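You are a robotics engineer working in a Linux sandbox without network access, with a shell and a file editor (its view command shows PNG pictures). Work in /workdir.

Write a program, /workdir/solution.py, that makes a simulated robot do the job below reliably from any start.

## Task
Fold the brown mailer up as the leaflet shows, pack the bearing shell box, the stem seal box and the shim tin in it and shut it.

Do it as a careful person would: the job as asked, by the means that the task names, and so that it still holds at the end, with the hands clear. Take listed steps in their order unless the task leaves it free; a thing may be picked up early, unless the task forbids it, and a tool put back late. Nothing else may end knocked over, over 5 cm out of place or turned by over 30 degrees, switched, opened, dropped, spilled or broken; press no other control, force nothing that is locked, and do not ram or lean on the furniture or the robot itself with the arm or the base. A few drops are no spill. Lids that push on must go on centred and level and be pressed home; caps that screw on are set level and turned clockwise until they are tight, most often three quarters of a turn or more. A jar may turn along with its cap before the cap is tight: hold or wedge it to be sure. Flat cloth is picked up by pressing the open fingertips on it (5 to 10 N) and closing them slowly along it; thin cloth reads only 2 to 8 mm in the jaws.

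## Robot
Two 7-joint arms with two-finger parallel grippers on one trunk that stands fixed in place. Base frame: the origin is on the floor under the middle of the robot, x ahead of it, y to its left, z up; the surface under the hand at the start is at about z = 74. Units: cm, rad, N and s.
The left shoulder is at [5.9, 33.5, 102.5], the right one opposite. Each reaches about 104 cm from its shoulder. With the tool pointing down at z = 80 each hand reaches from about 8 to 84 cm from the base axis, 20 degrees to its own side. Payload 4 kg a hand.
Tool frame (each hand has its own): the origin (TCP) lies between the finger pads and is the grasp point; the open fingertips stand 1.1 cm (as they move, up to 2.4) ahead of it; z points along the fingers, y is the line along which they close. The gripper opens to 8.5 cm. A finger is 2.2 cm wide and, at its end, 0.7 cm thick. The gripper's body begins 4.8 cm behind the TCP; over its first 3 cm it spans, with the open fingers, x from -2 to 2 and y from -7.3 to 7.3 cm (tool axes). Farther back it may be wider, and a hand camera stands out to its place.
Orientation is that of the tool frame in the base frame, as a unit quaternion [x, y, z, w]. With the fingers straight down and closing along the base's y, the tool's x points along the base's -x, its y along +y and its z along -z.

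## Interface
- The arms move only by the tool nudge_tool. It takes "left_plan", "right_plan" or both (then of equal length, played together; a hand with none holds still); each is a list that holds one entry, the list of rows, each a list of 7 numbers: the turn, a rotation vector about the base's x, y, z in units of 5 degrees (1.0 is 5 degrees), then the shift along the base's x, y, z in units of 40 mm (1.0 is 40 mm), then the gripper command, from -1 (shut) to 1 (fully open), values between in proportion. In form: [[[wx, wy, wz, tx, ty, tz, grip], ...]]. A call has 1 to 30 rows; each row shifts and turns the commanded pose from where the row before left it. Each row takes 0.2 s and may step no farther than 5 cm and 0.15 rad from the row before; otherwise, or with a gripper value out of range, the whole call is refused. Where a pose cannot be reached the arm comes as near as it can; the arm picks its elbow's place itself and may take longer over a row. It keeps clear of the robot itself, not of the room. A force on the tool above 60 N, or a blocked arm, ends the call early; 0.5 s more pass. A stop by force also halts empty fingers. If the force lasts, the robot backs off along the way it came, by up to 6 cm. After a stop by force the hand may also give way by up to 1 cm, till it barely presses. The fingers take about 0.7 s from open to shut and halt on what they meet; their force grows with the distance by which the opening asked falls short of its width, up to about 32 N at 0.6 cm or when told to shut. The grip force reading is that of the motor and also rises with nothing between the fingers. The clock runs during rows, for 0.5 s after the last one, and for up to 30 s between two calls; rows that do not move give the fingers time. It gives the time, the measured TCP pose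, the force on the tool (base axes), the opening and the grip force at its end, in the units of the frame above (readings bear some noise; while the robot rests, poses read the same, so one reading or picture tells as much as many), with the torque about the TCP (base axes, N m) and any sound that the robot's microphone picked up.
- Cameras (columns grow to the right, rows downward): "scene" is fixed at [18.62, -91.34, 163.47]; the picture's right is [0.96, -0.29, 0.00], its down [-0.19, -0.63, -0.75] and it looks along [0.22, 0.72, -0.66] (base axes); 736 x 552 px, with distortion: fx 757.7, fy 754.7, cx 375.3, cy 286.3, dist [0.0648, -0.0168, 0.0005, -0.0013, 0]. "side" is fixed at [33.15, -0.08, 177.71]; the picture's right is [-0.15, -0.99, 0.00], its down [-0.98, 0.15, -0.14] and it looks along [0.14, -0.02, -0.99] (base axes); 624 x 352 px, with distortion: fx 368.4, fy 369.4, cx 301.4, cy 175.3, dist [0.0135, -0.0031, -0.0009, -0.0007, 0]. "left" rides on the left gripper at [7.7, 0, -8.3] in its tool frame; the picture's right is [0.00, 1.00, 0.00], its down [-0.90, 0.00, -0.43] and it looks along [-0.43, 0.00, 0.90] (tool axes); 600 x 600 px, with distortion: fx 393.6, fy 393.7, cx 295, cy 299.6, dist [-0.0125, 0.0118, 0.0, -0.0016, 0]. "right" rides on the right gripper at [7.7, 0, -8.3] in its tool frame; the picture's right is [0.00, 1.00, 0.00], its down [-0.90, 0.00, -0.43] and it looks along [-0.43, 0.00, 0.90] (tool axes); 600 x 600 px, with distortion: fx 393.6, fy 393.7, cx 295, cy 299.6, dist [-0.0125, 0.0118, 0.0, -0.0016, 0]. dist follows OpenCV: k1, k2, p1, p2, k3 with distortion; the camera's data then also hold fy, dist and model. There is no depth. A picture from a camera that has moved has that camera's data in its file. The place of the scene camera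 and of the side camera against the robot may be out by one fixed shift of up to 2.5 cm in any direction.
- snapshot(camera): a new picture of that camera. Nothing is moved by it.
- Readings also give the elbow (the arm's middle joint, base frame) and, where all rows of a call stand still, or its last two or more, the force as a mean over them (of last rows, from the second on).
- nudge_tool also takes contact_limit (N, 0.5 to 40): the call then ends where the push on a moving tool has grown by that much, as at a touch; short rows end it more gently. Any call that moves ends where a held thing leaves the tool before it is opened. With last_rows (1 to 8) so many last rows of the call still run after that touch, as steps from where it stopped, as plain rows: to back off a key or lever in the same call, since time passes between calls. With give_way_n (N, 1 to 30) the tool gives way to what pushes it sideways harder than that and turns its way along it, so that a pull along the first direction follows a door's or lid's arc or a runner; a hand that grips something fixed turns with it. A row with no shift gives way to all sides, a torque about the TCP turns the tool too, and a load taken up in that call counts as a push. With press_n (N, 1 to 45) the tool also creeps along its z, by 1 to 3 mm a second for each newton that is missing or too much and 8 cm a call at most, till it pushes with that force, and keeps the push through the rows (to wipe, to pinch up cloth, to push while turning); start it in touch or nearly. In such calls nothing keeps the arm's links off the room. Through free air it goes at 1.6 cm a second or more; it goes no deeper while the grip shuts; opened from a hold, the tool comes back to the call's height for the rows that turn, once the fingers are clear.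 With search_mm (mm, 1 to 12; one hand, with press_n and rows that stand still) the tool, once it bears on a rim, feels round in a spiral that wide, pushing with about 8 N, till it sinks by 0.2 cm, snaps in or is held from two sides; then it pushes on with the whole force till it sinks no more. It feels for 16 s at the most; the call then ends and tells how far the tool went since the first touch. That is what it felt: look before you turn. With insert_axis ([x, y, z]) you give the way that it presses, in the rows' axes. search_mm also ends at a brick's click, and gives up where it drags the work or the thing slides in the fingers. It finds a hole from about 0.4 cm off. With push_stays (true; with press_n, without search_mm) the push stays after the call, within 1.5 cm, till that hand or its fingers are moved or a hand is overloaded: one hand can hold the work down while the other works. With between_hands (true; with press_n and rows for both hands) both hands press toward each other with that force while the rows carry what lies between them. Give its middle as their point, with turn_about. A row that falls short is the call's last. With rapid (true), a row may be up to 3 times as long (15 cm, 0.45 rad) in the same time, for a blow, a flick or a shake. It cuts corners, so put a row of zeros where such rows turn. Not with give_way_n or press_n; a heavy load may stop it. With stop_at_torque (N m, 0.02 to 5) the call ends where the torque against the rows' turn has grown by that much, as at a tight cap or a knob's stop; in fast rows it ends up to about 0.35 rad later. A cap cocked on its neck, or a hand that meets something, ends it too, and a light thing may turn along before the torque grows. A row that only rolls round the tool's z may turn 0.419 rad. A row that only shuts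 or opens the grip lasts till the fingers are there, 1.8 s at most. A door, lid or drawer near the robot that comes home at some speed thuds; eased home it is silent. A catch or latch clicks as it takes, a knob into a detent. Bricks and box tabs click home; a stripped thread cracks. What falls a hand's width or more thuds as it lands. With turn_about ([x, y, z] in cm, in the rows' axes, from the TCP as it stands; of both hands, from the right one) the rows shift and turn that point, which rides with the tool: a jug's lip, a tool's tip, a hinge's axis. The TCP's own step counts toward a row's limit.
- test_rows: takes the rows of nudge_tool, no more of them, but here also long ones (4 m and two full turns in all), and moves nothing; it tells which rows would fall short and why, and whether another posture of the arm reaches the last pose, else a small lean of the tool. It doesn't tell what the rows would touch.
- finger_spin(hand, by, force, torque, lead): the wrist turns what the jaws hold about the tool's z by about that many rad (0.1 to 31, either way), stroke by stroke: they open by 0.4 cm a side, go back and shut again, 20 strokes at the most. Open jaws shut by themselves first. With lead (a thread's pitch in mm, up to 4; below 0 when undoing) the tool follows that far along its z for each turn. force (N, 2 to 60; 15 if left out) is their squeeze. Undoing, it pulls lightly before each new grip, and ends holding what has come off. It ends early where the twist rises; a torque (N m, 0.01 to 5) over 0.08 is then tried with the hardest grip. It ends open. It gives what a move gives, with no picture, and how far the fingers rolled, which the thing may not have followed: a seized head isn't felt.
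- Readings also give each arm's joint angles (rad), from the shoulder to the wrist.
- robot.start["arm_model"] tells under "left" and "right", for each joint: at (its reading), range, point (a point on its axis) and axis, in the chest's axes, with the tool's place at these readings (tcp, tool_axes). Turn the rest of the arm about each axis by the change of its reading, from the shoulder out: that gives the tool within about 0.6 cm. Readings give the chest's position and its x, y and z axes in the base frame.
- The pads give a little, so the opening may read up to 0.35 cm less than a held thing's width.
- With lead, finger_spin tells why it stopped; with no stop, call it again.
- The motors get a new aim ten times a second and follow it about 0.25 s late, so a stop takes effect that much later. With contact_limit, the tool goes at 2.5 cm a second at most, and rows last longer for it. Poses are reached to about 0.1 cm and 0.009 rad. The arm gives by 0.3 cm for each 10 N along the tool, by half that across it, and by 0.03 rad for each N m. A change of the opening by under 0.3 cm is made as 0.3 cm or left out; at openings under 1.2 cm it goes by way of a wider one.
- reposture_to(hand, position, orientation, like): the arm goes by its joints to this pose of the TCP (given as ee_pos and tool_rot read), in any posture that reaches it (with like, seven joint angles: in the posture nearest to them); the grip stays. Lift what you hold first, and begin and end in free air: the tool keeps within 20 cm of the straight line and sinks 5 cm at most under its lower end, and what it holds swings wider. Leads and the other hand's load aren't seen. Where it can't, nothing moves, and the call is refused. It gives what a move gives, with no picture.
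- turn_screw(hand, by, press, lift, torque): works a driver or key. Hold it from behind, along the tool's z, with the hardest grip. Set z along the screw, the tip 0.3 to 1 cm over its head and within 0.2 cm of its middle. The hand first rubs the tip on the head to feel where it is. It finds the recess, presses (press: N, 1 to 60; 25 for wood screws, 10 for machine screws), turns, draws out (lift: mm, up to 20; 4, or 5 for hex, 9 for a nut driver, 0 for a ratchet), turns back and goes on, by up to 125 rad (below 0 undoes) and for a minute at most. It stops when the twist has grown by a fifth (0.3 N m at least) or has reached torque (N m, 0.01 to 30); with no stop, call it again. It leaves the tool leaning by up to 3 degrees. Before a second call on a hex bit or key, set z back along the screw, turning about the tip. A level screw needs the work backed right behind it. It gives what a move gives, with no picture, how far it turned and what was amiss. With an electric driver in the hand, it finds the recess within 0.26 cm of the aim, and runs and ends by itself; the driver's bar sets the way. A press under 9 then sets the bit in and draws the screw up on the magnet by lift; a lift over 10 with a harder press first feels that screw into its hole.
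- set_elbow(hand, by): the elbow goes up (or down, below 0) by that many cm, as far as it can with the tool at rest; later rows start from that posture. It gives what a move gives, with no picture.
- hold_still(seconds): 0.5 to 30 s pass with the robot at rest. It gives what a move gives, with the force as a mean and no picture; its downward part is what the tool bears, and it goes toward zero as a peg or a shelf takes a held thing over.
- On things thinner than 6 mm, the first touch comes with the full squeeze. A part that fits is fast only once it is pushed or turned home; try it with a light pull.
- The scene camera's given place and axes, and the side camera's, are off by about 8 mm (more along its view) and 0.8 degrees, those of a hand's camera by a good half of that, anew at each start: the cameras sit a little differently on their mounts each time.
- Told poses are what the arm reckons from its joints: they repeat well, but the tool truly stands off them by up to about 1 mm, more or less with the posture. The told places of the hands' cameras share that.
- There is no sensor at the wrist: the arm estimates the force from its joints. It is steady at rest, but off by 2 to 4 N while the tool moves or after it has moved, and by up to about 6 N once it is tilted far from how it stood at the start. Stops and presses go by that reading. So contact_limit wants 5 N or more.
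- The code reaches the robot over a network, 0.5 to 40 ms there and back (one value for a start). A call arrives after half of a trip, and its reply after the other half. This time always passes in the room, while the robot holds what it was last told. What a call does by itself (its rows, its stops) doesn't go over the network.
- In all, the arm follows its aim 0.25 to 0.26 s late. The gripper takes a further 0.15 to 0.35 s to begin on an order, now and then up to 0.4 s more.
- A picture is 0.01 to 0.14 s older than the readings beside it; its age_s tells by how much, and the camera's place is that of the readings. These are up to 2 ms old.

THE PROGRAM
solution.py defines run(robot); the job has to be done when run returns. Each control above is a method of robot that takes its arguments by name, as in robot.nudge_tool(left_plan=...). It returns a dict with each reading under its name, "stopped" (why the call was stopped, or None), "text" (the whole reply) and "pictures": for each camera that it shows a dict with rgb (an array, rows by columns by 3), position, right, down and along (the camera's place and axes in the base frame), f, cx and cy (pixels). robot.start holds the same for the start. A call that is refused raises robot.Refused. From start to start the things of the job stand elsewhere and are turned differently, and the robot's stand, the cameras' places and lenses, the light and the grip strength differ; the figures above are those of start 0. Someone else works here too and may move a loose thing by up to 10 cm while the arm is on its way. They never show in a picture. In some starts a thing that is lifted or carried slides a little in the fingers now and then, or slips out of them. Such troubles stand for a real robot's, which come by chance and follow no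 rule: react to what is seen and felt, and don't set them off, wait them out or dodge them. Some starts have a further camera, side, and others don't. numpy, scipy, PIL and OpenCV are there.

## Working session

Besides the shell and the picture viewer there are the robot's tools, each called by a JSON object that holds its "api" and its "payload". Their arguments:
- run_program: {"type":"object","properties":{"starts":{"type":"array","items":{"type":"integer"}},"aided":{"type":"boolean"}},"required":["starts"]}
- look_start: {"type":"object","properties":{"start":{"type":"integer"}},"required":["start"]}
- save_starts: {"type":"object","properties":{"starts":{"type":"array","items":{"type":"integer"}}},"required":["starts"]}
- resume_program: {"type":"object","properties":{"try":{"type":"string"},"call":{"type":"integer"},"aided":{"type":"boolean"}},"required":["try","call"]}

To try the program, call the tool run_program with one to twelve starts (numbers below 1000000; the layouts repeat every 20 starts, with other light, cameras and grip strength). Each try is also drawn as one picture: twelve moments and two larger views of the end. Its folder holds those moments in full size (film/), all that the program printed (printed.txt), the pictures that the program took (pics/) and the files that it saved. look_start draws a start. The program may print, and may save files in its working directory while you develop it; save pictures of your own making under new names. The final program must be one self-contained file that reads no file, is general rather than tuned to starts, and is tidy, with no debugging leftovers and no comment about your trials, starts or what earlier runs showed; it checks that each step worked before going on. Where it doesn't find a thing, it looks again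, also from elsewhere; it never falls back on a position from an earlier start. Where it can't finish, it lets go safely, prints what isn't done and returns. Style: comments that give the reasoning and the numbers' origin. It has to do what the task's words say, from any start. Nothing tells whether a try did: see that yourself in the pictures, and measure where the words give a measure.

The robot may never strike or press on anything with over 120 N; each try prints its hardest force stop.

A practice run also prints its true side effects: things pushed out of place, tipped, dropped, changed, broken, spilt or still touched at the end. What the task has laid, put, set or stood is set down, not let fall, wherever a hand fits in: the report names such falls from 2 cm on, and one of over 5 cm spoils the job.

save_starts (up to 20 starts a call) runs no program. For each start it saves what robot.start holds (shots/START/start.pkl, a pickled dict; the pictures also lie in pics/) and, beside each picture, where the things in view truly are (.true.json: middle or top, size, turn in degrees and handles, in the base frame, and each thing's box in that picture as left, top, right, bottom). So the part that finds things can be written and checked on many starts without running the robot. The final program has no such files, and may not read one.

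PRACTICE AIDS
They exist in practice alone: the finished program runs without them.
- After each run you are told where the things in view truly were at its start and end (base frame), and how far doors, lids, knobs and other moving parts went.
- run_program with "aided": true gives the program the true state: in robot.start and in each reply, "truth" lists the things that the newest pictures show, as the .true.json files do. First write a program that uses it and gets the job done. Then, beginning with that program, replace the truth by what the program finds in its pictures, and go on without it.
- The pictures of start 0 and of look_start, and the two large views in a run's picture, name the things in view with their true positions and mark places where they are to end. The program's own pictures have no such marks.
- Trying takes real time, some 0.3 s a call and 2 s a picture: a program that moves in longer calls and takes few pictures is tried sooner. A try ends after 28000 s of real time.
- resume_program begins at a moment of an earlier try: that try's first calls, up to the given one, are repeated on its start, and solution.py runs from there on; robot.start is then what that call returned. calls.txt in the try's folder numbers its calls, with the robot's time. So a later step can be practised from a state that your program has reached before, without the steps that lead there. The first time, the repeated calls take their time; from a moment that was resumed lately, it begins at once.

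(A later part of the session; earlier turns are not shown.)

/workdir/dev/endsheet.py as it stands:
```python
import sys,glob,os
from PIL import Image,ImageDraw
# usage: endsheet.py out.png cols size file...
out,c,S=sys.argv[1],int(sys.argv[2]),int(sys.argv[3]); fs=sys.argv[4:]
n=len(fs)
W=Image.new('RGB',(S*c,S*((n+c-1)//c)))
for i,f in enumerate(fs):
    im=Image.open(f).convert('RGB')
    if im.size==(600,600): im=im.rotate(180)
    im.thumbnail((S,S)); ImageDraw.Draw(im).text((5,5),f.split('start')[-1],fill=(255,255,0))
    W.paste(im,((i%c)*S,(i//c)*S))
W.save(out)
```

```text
truly, at the end (base frame, cm): brown mailer middle [50.4, -0.3, 74.1], turned -92.0 degrees; bearing shell box middle [51.5, -6.4, 75.1], turned 1.0 degrees; brown mailer inside top [50.8, -0.3, 74.3], turned -92.0 degrees; stem seal box middle [53.0, 5.2, 75.1], turned 178.0 degrees; shim tin middle [48.3, 0.3, 75.1], turned 32.0 degrees; brown mailer right wall top middle [50.1, -10.3, 81.1], turned to 89.7 degrees (shut 90.0, open 0.0); brown mailer left wall top middle [50.7, 9.7, 81.1], turned to 89.7 degrees (shut 90.0, open 0.0); brown mailer left front ear middle [47.3, 9.8, 77.5], turned to 89.5 degrees (shut 90.0, open 0.0); brown mailer right front ear middle [46.6, -10.2, 77.5], turned to 89.5 degrees (shut 90.0, open 0.0); brown mailer right lid wing middle [50.1, -9.4, 78.4], turned to 91.9 degrees (shut 90.0, open 0.0); brown mailer left lid wing middle [50.7, 8.8, 78.4], turned to 91.7 degrees (shut 90.0, open 0.0); brown mailer right outer wall middle [50.1, -10.6, 77.6], turned to 89.6 degrees (shut 90.0, open 0.0); brown mailer left outer wall middle [50.7, 10.0, 77.6], turned to 89.6 degrees (shut 90.0, open 0.0); brown mailer right inner wall middle [50.1, -9.9, 77.7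], turned to 89.7 degrees (shut 90.0, open 0.0); brown mailer left inner wall middle [50.7, 9.3, 77.7], turned to 89.7 degrees (shut 90.0, open 0.0); brown mailer left back ear middle [54.0, 9.6, 77.4], turned to 89.6 degrees (shut 90.0, open 0.0)
truly, parts that move: brown mailer right inner wall turns from 90 (shut) to 0 (open) degrees: 0 at the start, 0 to 107.2 on the way, 89.7 at the end; brown mailer right wall top turns from 90 (shut) to 0 (open) degrees: 0 at the start, 0 to 99.9 on the way, 89.7 at the end; brown mailer right outer wall turns from 90 (shut) to 0 (open) degrees: 0 at the start, 0 to 90.4 on the way, 89.6 at the end; brown mailer right back ear turns from 90 (shut) to 0 (open) degrees: 0 at the start, -36 to 147.3 on the way, 89.6 at the end; brown mailer left front ear turns from 90 (shut) to 0 (open) degrees: -0 at the start, -10.6 to 148.5 on the way, 89.5 at the end; brown mailer right lid wing turns from 90 (shut) to 0 (open) degrees: 0 at the start, 0 to 158.5 on the way, 91.9 at the end; brown mailer right front ear turns from 90 (shut) to 0 (open) degrees: -0 at the start, -10.6 to 155.7 on the way, 89.5 at the end; brown mailer front wall turns from 90 (shut) to 0 (open) degrees: 0 at the start, 0 to 140.1 on the way, 89.2 at the end
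The mailer is folded, packed and shut.

start 7016: the program ran to its end; ended at 727 s after 346 calls; force stops 0; side effects: none; picture: runs/103_start7016/film.png
truly, at the start (base frame, cm): brown mailer middle [49.2, 6.4, 74.1], turned -56.0 degrees; bearing shell box middle [48.3, -29.4, 74.8], turned -146.0 degrees; brown mailer inside top [49.5, 6.6, 74.3], turned -56.0 degrees; stem seal box middle [55.4, 37.1, 74.8], turned -24.0 degrees; shim tin middle [67.6, -38.8, 74.8], turned -36.0 degrees; brown mailer left back ear middle [49.8, 22.3, 74.1], turned to 0.0 degrees (shut 90.0, open 0.0); brown mailer left outer wall middle [41.4, 17.8, 74.1], turned to 0.0 degrees (shut 90.0, open 0.0); brown mailer left lid wing middle [58.3, 26.9, 74.1], turned to 0.0 degrees (shut 90.0, open 0.0); brown mailer back wall middle [57.1, 11.8, 74.1], turned to -0.0 degrees (shut 90.0, open 0.0); brown mailer left wall top middle [39.3, 20.9, 74.1], turned to 0.0 degrees (shut 90.0, open 0.0); brown mailer left inner wall middle [37.2, 24.0, 74.1], turned to 0.0 degrees (shut 90.0, open 0.0); brown mailer lid middle [64.9, 17.1, 74.1], turned to -0.0 degrees (shut 90.0, open 0.0); brown mailer left front ear middle [34.2, 11.6, 74.1], turned to -0.0 degrees (shut 90.0, open 0.0); brown mailer front wall middle [41.3, 1.0, 74.1], turned to 0.0 degrees (shut 90.0, open 0.0); brown mailer tuck flap middle [72.4, 22.2, 74.1], turned to -0.0 degrees (shut 90.0, open 0.0); brown mailer right back ear middle [64.2, 1.2, 74.1], turned to 0.0 degrees (shut 90.0, open 0.0)
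truly, at the end (base frame, cm): brown mailer middle [45.6, 1.4, 74.1], turned -91.0 degrees; bearing shell box middle [47.2, -4.3, 75.1], turned -1.0 degrees; brown mailer inside top [46.0, 1.4, 74.3], turned -91.0 degrees; shim tin middle [43.6, 1.8, 75.1], turned -12.0 degrees; brown mailer right wall top middle [45.5, -8.7, 81.1], turned to 89.0 degrees (shut 90.0, open 0.0); brown mailer left wall top middle [45.8, 11.4, 81.1], turned to 89.2 degrees (shut 90.0, open 0.0); brown mailer left front ear middle [42.4, 11.4, 77.5], turned to 89.5 degrees (shut 90.0, open 0.0); brown mailer right front ear middle [42.0, -8.6, 77.5], turned to 89.5 degrees (shut 90.0, open 0.0); brown mailer right lid wing middle [45.5, -7.8, 78.3], turned to 91.9 degrees (shut 90.0, open 0.0); brown mailer left lid wing middle [45.9, 10.5, 78.3], turned to 91.7 degrees (shut 90.0, open 0.0); brown mailer right outer wall middle [45.4, -9.0, 77.6], turned to 89.6 degrees (shut 90.0, open 0.0); brown mailer left outer wall middle [45.8, 11.7, 77.6], turned to 89.6 degrees (shut 90.0, open 0.0); brown mailer right inner wall middle [45.5, -8.3, 77.7], turned to 90.4 degrees (shut 90.0, open 0.0); brown mailer left inner wall middle [45.8, 11.0, 77.7], turned to 90.2 degrees (shut 90.0, open 0.0); brown mailer right back ear middle [48.8, -8.7, 77.4], turned to 89.6 degrees (shut 90.0, open 0.0); brown mailer left back ear middle [49.1, 11.3, 77.4], turned to 89.6 degrees (shut 90.0, open 0.0)
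truly, parts that move: brown mailer left back ear turns from 90 (shut) to 0 (open) degrees: 0 at the start, -35.6 to 147.2 on the way, 89.6 at the end; brown mailer left outer wall turns from 90 (shut) to 0 (open) degrees: 0 at the start, 0 to 90.4 on the way, 89.6 at the end; brown mailer left lid wing turns from 90 (shut) to 0 (open) degrees: 0 at the start, -10.9 to 157.3 on the way, 91.7 at the end; brown mailer back wall turns from 90 (shut) to 0 (open) degrees: -0 at the start, -0 to 150.7 on the way, 91.1 at the end; brown mailer left wall top turns from 90 (shut) to 0 (open) degrees: 0 at the start, 0 to 90.9 on the way, 89.2 at the end; brown mailer left inner wall turns from 90 (shut) to 0 (open) degrees: 0 at the start, 0 to 109.8 on the way, 90.2 at the end; brown mailer lid turns from 90 (shut) to 0 (open) degrees: -0 at the start, -1.4 to 90.4 on the way, 90.4 at the end; brown mailer left front ear turns from 90 (shut) to 0 (open) degrees: -0 at the start, -14.6 to 157.2 on the way, 89.5 at the end
The mailer is folded, packed and shut.

start 7017: the program ran to its end; ended at 728 s after 355 calls; force stops 0; side effects: none; picture: runs/103_start7017/film.png
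truly, at the start (base frame, cm): brown mailer middle [46.8, -8.3, 74.1], turned -110.0 degrees; bearing shell box middle [57.2, -41.1, 74.8], turned 148.0 degrees; brown mailer inside top [47.2, -8.4, 74.3], turned -110.0 degrees; stem seal box middle [67.5, 10.9, 74.8], turned 49.0 degrees; shim tin middle [70.3, -31.2, 74.8], turned 4.0 degrees; brown mailer right inner wall middle [39.7, -28.4, 74.1], turned to 0.0 degrees (shut 90.0, open 0.0); brown mailer right back ear middle [51.5, -23.5, 74.1], turned to 0.0 degrees (shut 90.0, open 0.0); brown mailer right wall top middle [40.9, -24.9, 74.1], turned to 0.0 degrees (shut 90.0, open 0.0); brown mailer right outer wall middle [42.2, -21.3, 74.1], turned to 0.0 degrees (shut 90.0, open 0.0); brown mailer left front ear middle [42.1, 6.9, 74.1], turned to -0.0 degrees (shut 90.0, open 0.0); brown mailer right lid wing middle [60.8, -25.8, 74.1], turned to 0.0 degrees (shut 90.0, open 0.0); brown mailer left wall top middle [52.7, 8.3, 74.1], turned to 0.0 degrees (shut 90.0, open 0.0); brown mailer left outer wall middle [51.4, 4.7, 74.1], turned to 0.0 degrees (shut 90.0, open 0.0); brown mailer left inner wall middle [53.9, 11.8, 74.1], turned to 0.0 degrees (shut 90.0, open 0.0); brown mailer front wall middle [37.8, -5.1, 74.1], turned to 0.0 degrees (shut 90.0, open 0.0); brown mailer right front ear middle [33.6, -17.2, 74.1], turned to -0.0 degrees (shut 90.0, open 0.0)
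truly, at the end (base frame, cm): brown mailer middle [45.0, -8.2, 74.1], turned -91.0 degrees; bearing shell box middle [46.1, -14.1, 75.1], turned 180.0 degrees; brown mailer inside top [45.4, -8.2, 74.3], turned -91.0 degrees; stem seal box middle [47.5, -2.5, 75.1], turned -1.0 degrees; shim tin middle [42.6, -8.1, 75.1], turned 22.0 degrees; brown mailer right wall top middle [44.9, -18.3, 81.0], turned to 91.1 degrees (shut 90.0, open 0.0); brown mailer left wall top middle [45.1, 1.8, 81.1], turned to 87.3 degrees (shut 90.0, open 0.0); brown mailer left front ear middle [41.7, 1.8, 77.5], turned to 89.5 degrees (shut 90.0, open 0.0); brown mailer right front ear middle [41.4, -18.2, 77.5], turned to 89.5 degrees (shut 90.0, open 0.0); brown mailer right lid wing middle [44.9, -17.4, 78.5], turned to 91.9 degrees (shut 90.0, open 0.0); brown mailer left lid wing middle [45.1, 0.9, 78.4], turned to 91.3 degrees (shut 90.0, open 0.0); brown mailer right outer wall middle [44.9, -18.6, 77.6], turned to 89.6 degrees (shut 90.0, open 0.0); brown mailer left outer wall middle [45.1, 2.1, 77.6], turned to 89.6 degrees (shut 90.0, open 0.0); brown mailer right inner wall middle [44.9, -17.9, 77.6], turned to 88.3 degrees (shut 90.0, open 0.0); brown mailer left inner wall middle [45.1, 1.4, 77.7], turned to 92.0 degrees (shut 90.0, open 0.0); brown mailer left back ear middle [48.4, 1.7, 77.4], turned to 89.6 degrees (shut 90.0, open 0.0)
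truly, parts that move: brown mailer right inner wall turns from 90 (shut) to 0 (open) degrees: 0 at the start, 0 to 108.4 on the way, 88.3 at the end; brown mailer right back ear turns from 90 (shut) to 0 (open) degrees: 0 at the start, -35 to 148.9 on the way, 89.6 at the end; brown mailer right wall top turns from 90 (shut) to 0 (open) degrees: 0 at the start, 0 to 99.7 on the way, 91.1 at the end; brown mailer right outer wall turns from 90 (shut) to 0 (open) degrees: 0 at the start, 0 to 90.4 on the way, 89.6 at the end; brown mailer left front ear turns from 90 (shut) to 0 (open) degrees: -0 at the start, -13.1 to 149.3 on the way, 89.5 at the end; brown mailer right lid wing turns from 90 (shut) to 0 (open) degrees: 0 at the start, 0 to 158.5 on the way, 91.9 at the end; brown mailer left wall top turns from 90 (shut) to 0 (open) degrees: 0 at the start, 0 to 91.8 on the way, 87.3 at the end; brown mailer left outer wall turns from 90 (shut) to 0 (open) degrees: 0 at the start, 0 to 90.4 on the way, 89.6 at the end
The mailer is folded, packed and shut.

start 7018: the program ran to its end; ended at 788 s after 377 calls; force stops 0; side effects: none; picture: runs/103_start7018/film.png
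truly, at the start (base frame, cm): brown mailer middle [41.6, -7.9, 74.1], turned -65.0 degrees; bearing shell box middle [46.1, -35.5, 74.8], turned 16.0 degrees; brown mailer inside top [41.9, -7.7, 74.3], turned -65.0 degrees; stem seal box middle [35.7, 26.4, 74.8], turned -37.0 degrees; shim tin middle [60.5, -27.4, 74.8], turned 150.0 degrees; brown mailer left lid wing middle [53.7, 10.9, 74.1], turned to 0.0 degrees (shut 90.0, open 0.0); brown mailer left back ear middle [44.6, 7.7, 74.1], turned to 0.0 degrees (shut 90.0, open 0.0); brown mailer lid middle [58.8, 0.3, 74.1], turned to -0.0 degrees (shut 90.0, open 0.0); brown mailer back wall middle [50.3, -3.8, 74.1], turned to -0.0 degrees (shut 90.0, open 0.0); brown mailer tuck flap middle [67.0, 4.2, 74.1], turned to -0.0 degrees (shut 90.0, open 0.0); brown mailer left outer wall middle [35.6, 4.5, 74.1], turned to 0.0 degrees (shut 90.0, open 0.0); brown mailer right inner wall middle [50.7, -27.2, 74.1], turned to 0.0 degrees (shut 90.0, open 0.0); brown mailer left wall top middle [34.0, 8.0, 74.1], turned to 0.0 degrees (shut 90.0, open 0.0); brown mailer left inner wall middle [32.4, 11.3, 74.1], turned to 0.0 degrees (shut 90.0, open 0.0); brown mailer right wall top middle [49.1, -23.8, 74.1], turned to 0.0 degrees (shut 90.0, open 0.0); brown mailer right lid wing middle [63.9, -10.3, 74.1], turned to 0.0 degrees (shut 90.0, open 0.0)
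truly, at the end (base frame, cm): brown mailer middle [45.1, -8.0, 74.1], turned -91.0 degrees; bearing shell box middle [46.2, -14.2, 75.1], turned -179.0 degrees; brown mailer inside top [45.5, -8.1, 74.3], turned -91.0 degrees; stem seal box middle [47.3, -2.3, 75.1], turned 178.0 degrees; shim tin middle [43.3, -7.6, 75.1], turned 162.0 degrees; brown mailer right wall top middle [44.8, -18.1, 81.0], turned to 90.5 degrees (shut 90.0, open 0.0); brown mailer left wall top middle [45.3, 2.0, 81.1], turned to 89.0 degrees (shut 90.0, open 0.0); brown mailer left front ear middle [41.9, 2.0, 77.5], turned to 89.5 degrees (shut 90.0, open 0.0); brown mailer right front ear middle [41.4, -18.0, 77.5], turned to 89.5 degrees (shut 90.0, open 0.0); brown mailer right lid wing middle [44.9, -17.2, 78.4], turned to 92.1 degrees (shut 90.0, open 0.0); brown mailer left lid wing middle [45.3, 1.1, 78.4], turned to 91.9 degrees (shut 90.0, open 0.0); brown mailer right outer wall middle [44.8, -18.4, 77.6], turned to 89.6 degrees (shut 90.0, open 0.0); brown mailer left outer wall middle [45.3, 2.3, 77.6], turned to 89.6 degrees (shut 90.0, open 0.0); brown mailer right inner wall middle [44.8, -17.7, 77.6], turned to 88.9 degrees (shut 90.0, open 0.0); brown mailer left inner wall middle [45.3, 1.6, 77.7], turned to 90.4 degrees (shut 90.0, open 0.0); brown mailer right back ear middle [48.1, -18.1, 77.4], turned to 89.6 degrees (shut 90.0, open 0.0)
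truly, parts that move: brown mailer left lid wing turns from 90 (shut) to 0 (open) degrees: 0 at the start, -11.5 to 157.9 on the way, 91.9 at the end; brown mailer left back ear turns from 90 (shut) to 0 (open) degrees: 0 at the start, -18.6 to 146.3 on the way, 89.6 at the end; brown mailer lid turns from 90 (shut) to 0 (open) degrees: -0 at the start, -0.5 to 89.9 on the way, 89.9 at the end; brown mailer back wall turns from 90 (shut) to 0 (open) degrees: -0 at the start, -0 to 150.7 on the way, 90.9 at the end; brown mailer tuck flap turns from 90 (shut) to 0 (open) degrees: -0 at the start, -0 to 114.6 on the way, 89.8 at the end; brown mailer left outer wall turns from 90 (shut) to 0 (open) degrees: 0 at the start, 0 to 90.4 on the way, 89.6 at the end; brown mailer right inner wall turns from 90 (shut) to 0 (open) degrees: 0 at the start, 0 to 107.4 on the way, 88.9 at the end; brown mailer left wall top turns from 90 (shut) to 0 (open) degrees: 0 at the start, 0 to 93.9 on the way, 89 at the end
While getting the bearing shell box out of the way: the right hand lost what it held.
The mailer is folded, packed and shut.

start 7019: the program ran to its end; ended at 719 s after 346 calls; force stops 0; side effects: none; picture: runs/103_start7019/film.png
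truly, at the start (base frame, cm): brown mailer middle [45.2, -11.3, 74.1], turned -78.0 degrees; bearing shell box middle [51.6, -51.7, 74.8], turned -38.0 degrees; brown mailer inside top [45.6, -11.2, 74.3], turned -78.0 degrees; stem seal box middle [53.1, 18.0, 74.8], turned 118.0 degrees; shim tin middle [59.1, -38.4, 74.8], turned 107.0 degrees; brown mailer left outer wall middle [42.4, 2.2, 74.1], turned to 0.0 degrees (shut 90.0, open 0.0); brown mailer left front ear middle [33.3, -0.7, 74.1], turned to -0.0 degrees (shut 90.0, open 0.0); brown mailer left wall top middle [41.6, 6.0, 74.1], turned to 0.0 degrees (shut 90.0, open 0.0); brown mailer right inner wall middle [49.6, -32.1, 74.1], turned to 0.0 degrees (shut 90.0, open 0.0); brown mailer left inner wall middle [40.8, 9.6, 74.1], turned to 0.0 degrees (shut 90.0, open 0.0); brown mailer right wall top middle [48.9, -28.5, 74.1], turned to 0.0 degrees (shut 90.0, open 0.0); brown mailer right outer wall middle [48.1, -24.8, 74.1], turned to 0.0 degrees (shut 90.0, open 0.0); brown mailer left back ear middle [51.9, 3.2, 74.1], turned to 0.0 degrees (shut 90.0, open 0.0); brown mailer front wall middle [35.9, -13.2, 74.1], turned to 0.0 degrees (shut 90.0, open 0.0); brown mailer right front ear middle [38.6, -25.7, 74.1], turned to -0.0 degrees (shut 90.0, open 0.0); brown mailer right back ear middle [57.1, -21.8, 74.1], turned to 0.0 degrees (shut 90.0, open 0.0)
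truly, at the end (base frame, cm): brown mailer middle [45.2, -8.8, 74.1], turned -90.0 degrees; brown mailer inside top [45.6, -8.8, 74.3], turned -90.0 degrees; stem seal box middle [47.6, -3.1, 75.1], turned -1.0 degrees; shim tin middle [43.0, -8.4, 75.1], turned 130.0 degrees; brown mailer left wall top middle [45.2, 1.2, 81.1], turned to 89.5 degrees (shut 90.0, open 0.0); brown mailer right wall top middle [45.1, -18.8, 81.0], turned to 92.5 degrees (shut 90.0, open 0.0); brown mailer left front ear middle [41.8, 1.3, 77.5], turned to 89.5 degrees (shut 90.0, open 0.0); brown mailer right front ear middle [41.7, -18.8, 77.5], turned to 89.5 degrees (shut 90.0, open 0.0); brown mailer left lid wing middle [45.2, 0.3, 78.4], turned to 92.2 degrees (shut 90.0, open 0.0); brown mailer right lid wing middle [45.1, -17.9, 78.4], turned to 92.6 degrees (shut 90.0, open 0.0); brown mailer right outer wall middle [45.1, -19.1, 77.6], turned to 89.6 degrees (shut 90.0, open 0.0); brown mailer left outer wall middle [45.2, 1.6, 77.6], turned to 89.6 degrees (shut 90.0, open 0.0); brown mailer left inner wall middle [45.2, 0.9, 77.7], turned to 89.9 degrees (shut 90.0, open 0.0); brown mailer right inner wall middle [45.1, -18.4, 77.6], turned to 86.9 degrees (shut 90.0, open 0.0); brown mailer right back ear middle [48.4, -18.8, 77.4], turned to 89.6 degrees (shut 90.0, open 0.0); brown mailer left back ear middle [48.6, 1.2, 77.4], turned to 89.6 degrees (shut 90.0, open 0.0)
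truly, parts that move: brown mailer left outer wall turns from 90 (shut) to 0 (open) degrees: 0 at the start, 0 to 90.4 on the way, 89.6 at the end; brown mailer left front ear turns from 90 (shut) to 0 (open) degrees: -0 at the start, -12.5 to 149.8 on the way, 89.5 at the end; brown mailer left wall top turns from 90 (shut) to 0 (open) degrees: 0 at the start, 0 to 96.5 on the way, 89.5 at the end; brown mailer right inner wall turns from 90 (shut) to 0 (open) degrees: 0 at the start, 0 to 109.3 on the way, 86.9 at the end; brown mailer left inner wall turns from 90 (shut) to 0 (open) degrees: 0 at the start, 0 to 110.1 on the way, 89.9 at the end; brown mailer right wall top turns from 90 (shut) to 0 (open) degrees: 0 at the start, 0 to 99.7 on the way, 92.5 at the end; brown mailer right outer wall turns from 90 (shut) to 0 (open) degrees: 0 at the start, 0 to 90.4 on the way, 89.6 at the end; brown mailer left back ear turns from 90 (shut) to 0 (open) degrees: 0 at the start, -35.9 to 148.2 on the way, 89.6 at the end
The mailer is folded, packed and shut.
```

```bash
cd /workdir
# the right-hand picture taken with the first wing in (all three things should be in view), for all twenty tries
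python3 dev/endsheet.py dev/a.png 5 380 $(for r in runs/103_start* runs/102_start*; do ls $r/pics/*_right.png | tail -5 | head -1; done)
python3 dev/endsheet.py dev/b.png 5 380 $(for r in runs/103_start*; do ls $r/pics/*_right.png | tail -1; done) $(for r in runs/103_start*; do ls $r/pics/*_left.png | tail -1; done)
```

```text
(no output)
```

View /workdir/dev/a.png

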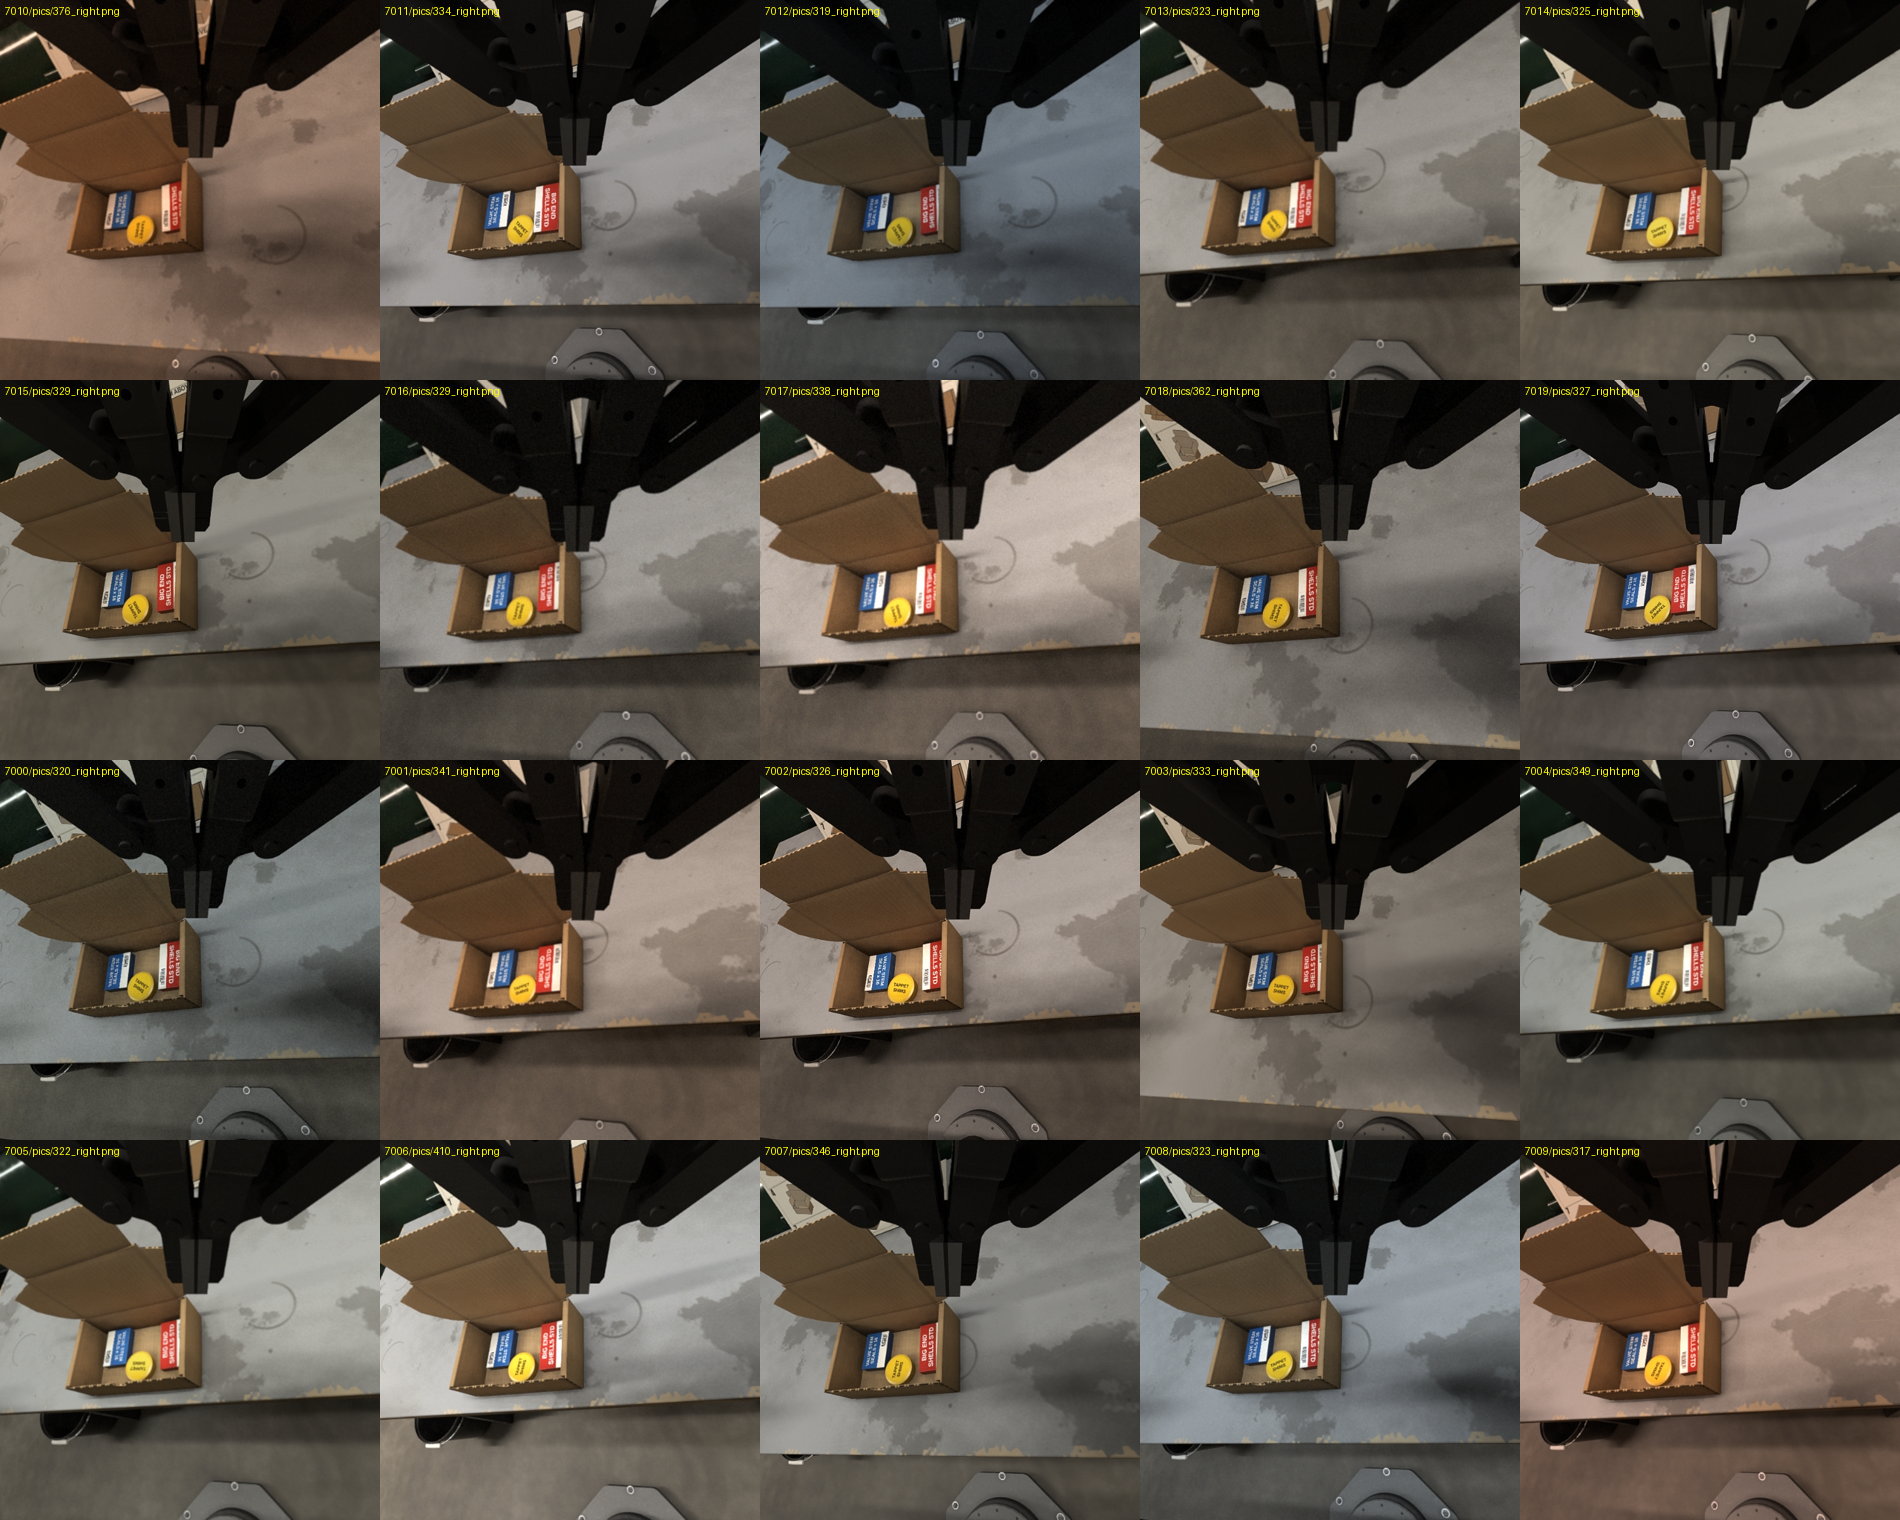

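View /workdir/dev/b.png

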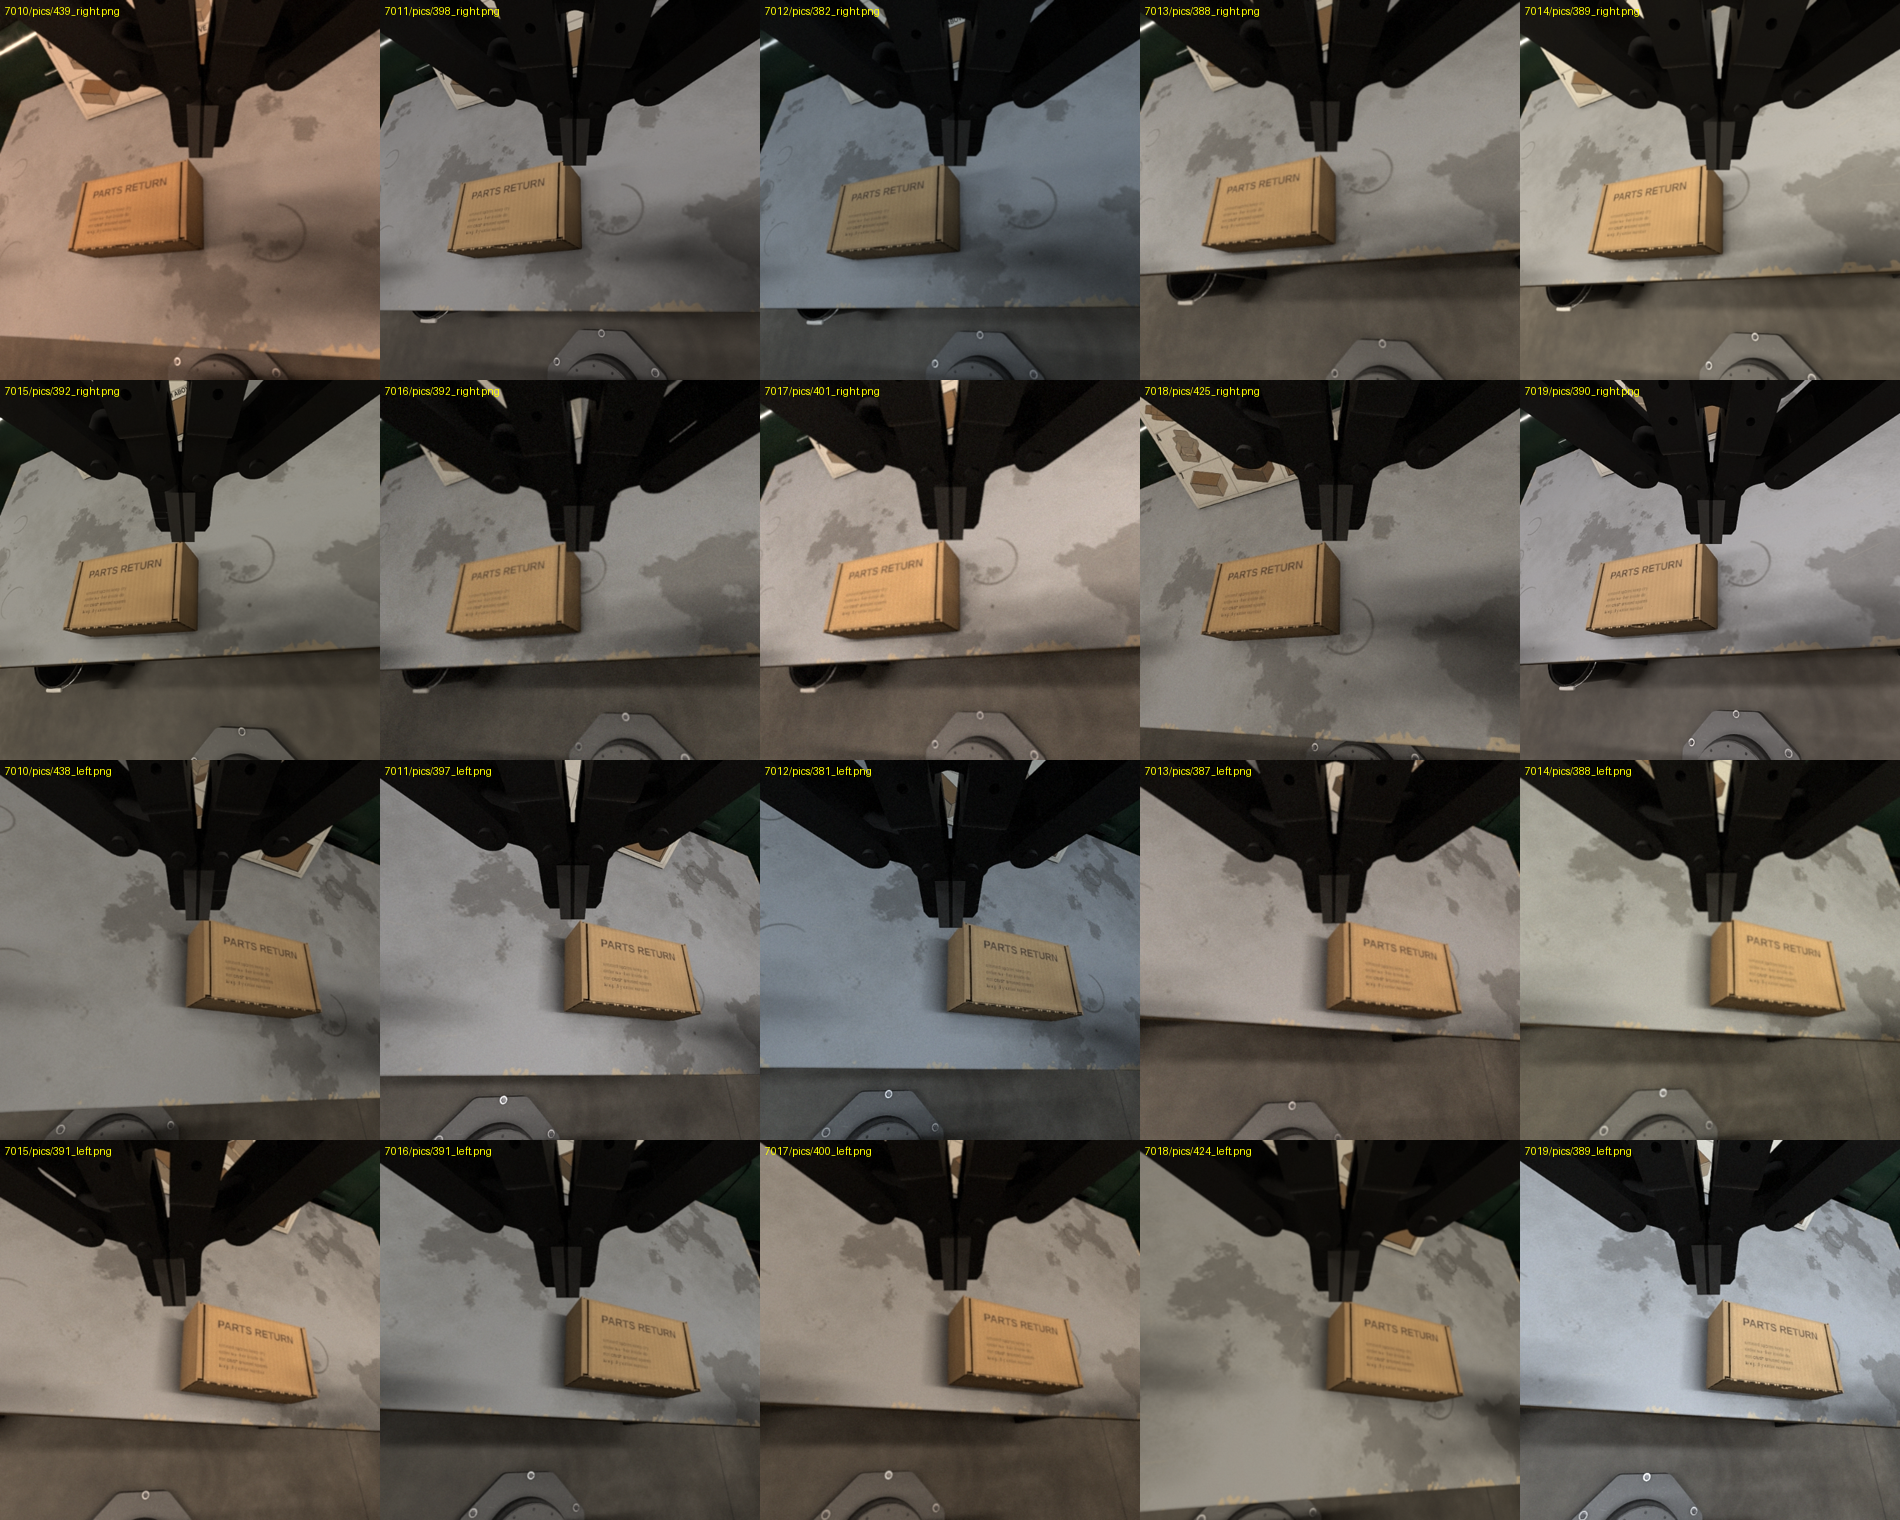

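```bash
cd /workdir; head -c 1200 runs/103_start7018/calls.txt; echo; echo ...; grep -n -i -E "left the|lost|slip|thud|leaves" runs/103_start7018/calls.txt runs/102_start7006/calls.txt | cut -c1-400; ls runs/103_start7018/pics/*.png | head -30 | xargs -n1 basename | tr '\n' ' '; echo; ls runs/102_start7006/pics/*.png | xargs -n1 basename | tr '\n' ' '
```

```text
1 2.3 s reposture_to
2 17.9 s reposture_to
3 19.7 s nudge_tool
4 19.7 s snapshot
5 19.7 s snapshot
6 21.7 s nudge_tool
7 21.7 s snapshot
8 21.8 s snapshot
9 26.3 s nudge_tool
10 26.3 s snapshot
11 26.4 s snapshot
12 30.6 s nudge_tool
13 30.6 s snapshot
14 30.7 s snapshot
15 38.6 s nudge_tool
16 38.6 s snapshot
17 40.1 s nudge_tool
18 40.1 s snapshot
19 41.2 s nudge_tool
20 42.5 s nudge_tool
21 44.2 s nudge_tool
22 45.8 s nudge_tool
23 47.7 s nudge_tool
24 54.2 s nudge_tool
25 55.5 s nudge_tool
26 56.8 s nudge_tool
27 57.5 s nudge_tool
28 57.5 s snapshot
29 57.6 s snapshot
30 58.5 s nudge_tool
31 58.5 s snapshot
32 58.7 s snapshot
33 59.5 s nudge_tool
34 65.8 s nudge_tool
35 65.8 s snapshot
36 67.3 s nudge_tool
37 67.3 s snapshot
38 68.4 s nudge_tool
39 69.7 s nudge_tool
40 71.7 s nudge_tool
41 77.2 s nudge_tool
42 78.9 s nudge_tool
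43 80.9 s nudge_tool
44 82.5 s nudge_tool
45 82.6 s snapshot
46 84.9 s nudge_tool
47 87.3 s nudge_tool
48 87.3 s snapshot
49 88.7 s nudge_tool
50 88.8 s snapshot
51 89.8 s nudge_tool
52 91.1 s nudge_tool
53 93.0 s nudge_tool
54 94.6 s nudge_tool
55 96.3 s nudge_tool
56 98.2 s nudge_tool
57 99.8 s nudge_tool
58 99.8 s snapshot
59 102.8 s nudge_tool
60 106
...
000_left.png 000_right.png 000_scene.png 000_side.png 005_left.png 006_right.png 008_left.png 009_right.png 012_left.png 013_right.png 015_left.png 016_right.png 019_right.png 021_right.png 033_left.png 034_right.png 036_left.png 037_right.png 042_right.png 044_right.png 055_right.png 058_right.png 061_right.png 071_right.png 077_left.png 082_left.png 083_right.png 088_left.png 102_left.png 103_right.png 
000_left.png 000_right.png 000_scene.png 000_side.png 004_left.png 005_right.png 008_left.png 009_right.png 011_left.png 012_right.png 015_left.png 016_right.png 021_right.png 027_left.png 028_right.png 033_right.png 047_left.png 048_right.png 057_left.png 078_left.png 079_right.png 088_left.png 093_left.png 094_right.png 101_left.png 119_left.png 120_right.png 128_right.png 144_left.png 145_right.png 153_left.png 165_left.png 166_right.png 172_right.png 184_left.png 185_right.png 191_left.png 214_left.png 215_right.png 221_right.png 245_left.png 246_right.png 248_right.png 250_right.png 255_right.png 258_left.png 259_right.png 266_right.png 268_left.png 269_right.png 272_left.png 274_left.png 278_left.png 281_right.png 282_left.png 288_left.png 289_right.png 291_left.png 292_right.png 301_left.png 305_left.png 306_right.png 310_left.png 311_right.png 315_left.png 317_left.png 321_left.png 328_left.png 329_right.png 331_left.png 332_right.png 341_left.png 345_left.png 346_right.png 350_left.png 351_right.png 354_left.png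 356_left.png 360_left.png 364_right.png 365_left.png 372_left.png 374_left.png 375_right.png 383_right.png 387_left.png 388_right.png 391_right.png 393_right.png 397_right.png 400_left.png 401_right.png 406_right.png 409_left.png 410_right.png 416_left.png 436_left.png 437_right.png 444_right.png 455_left.png 456_right.png 471_left.png 472_right.png 
```

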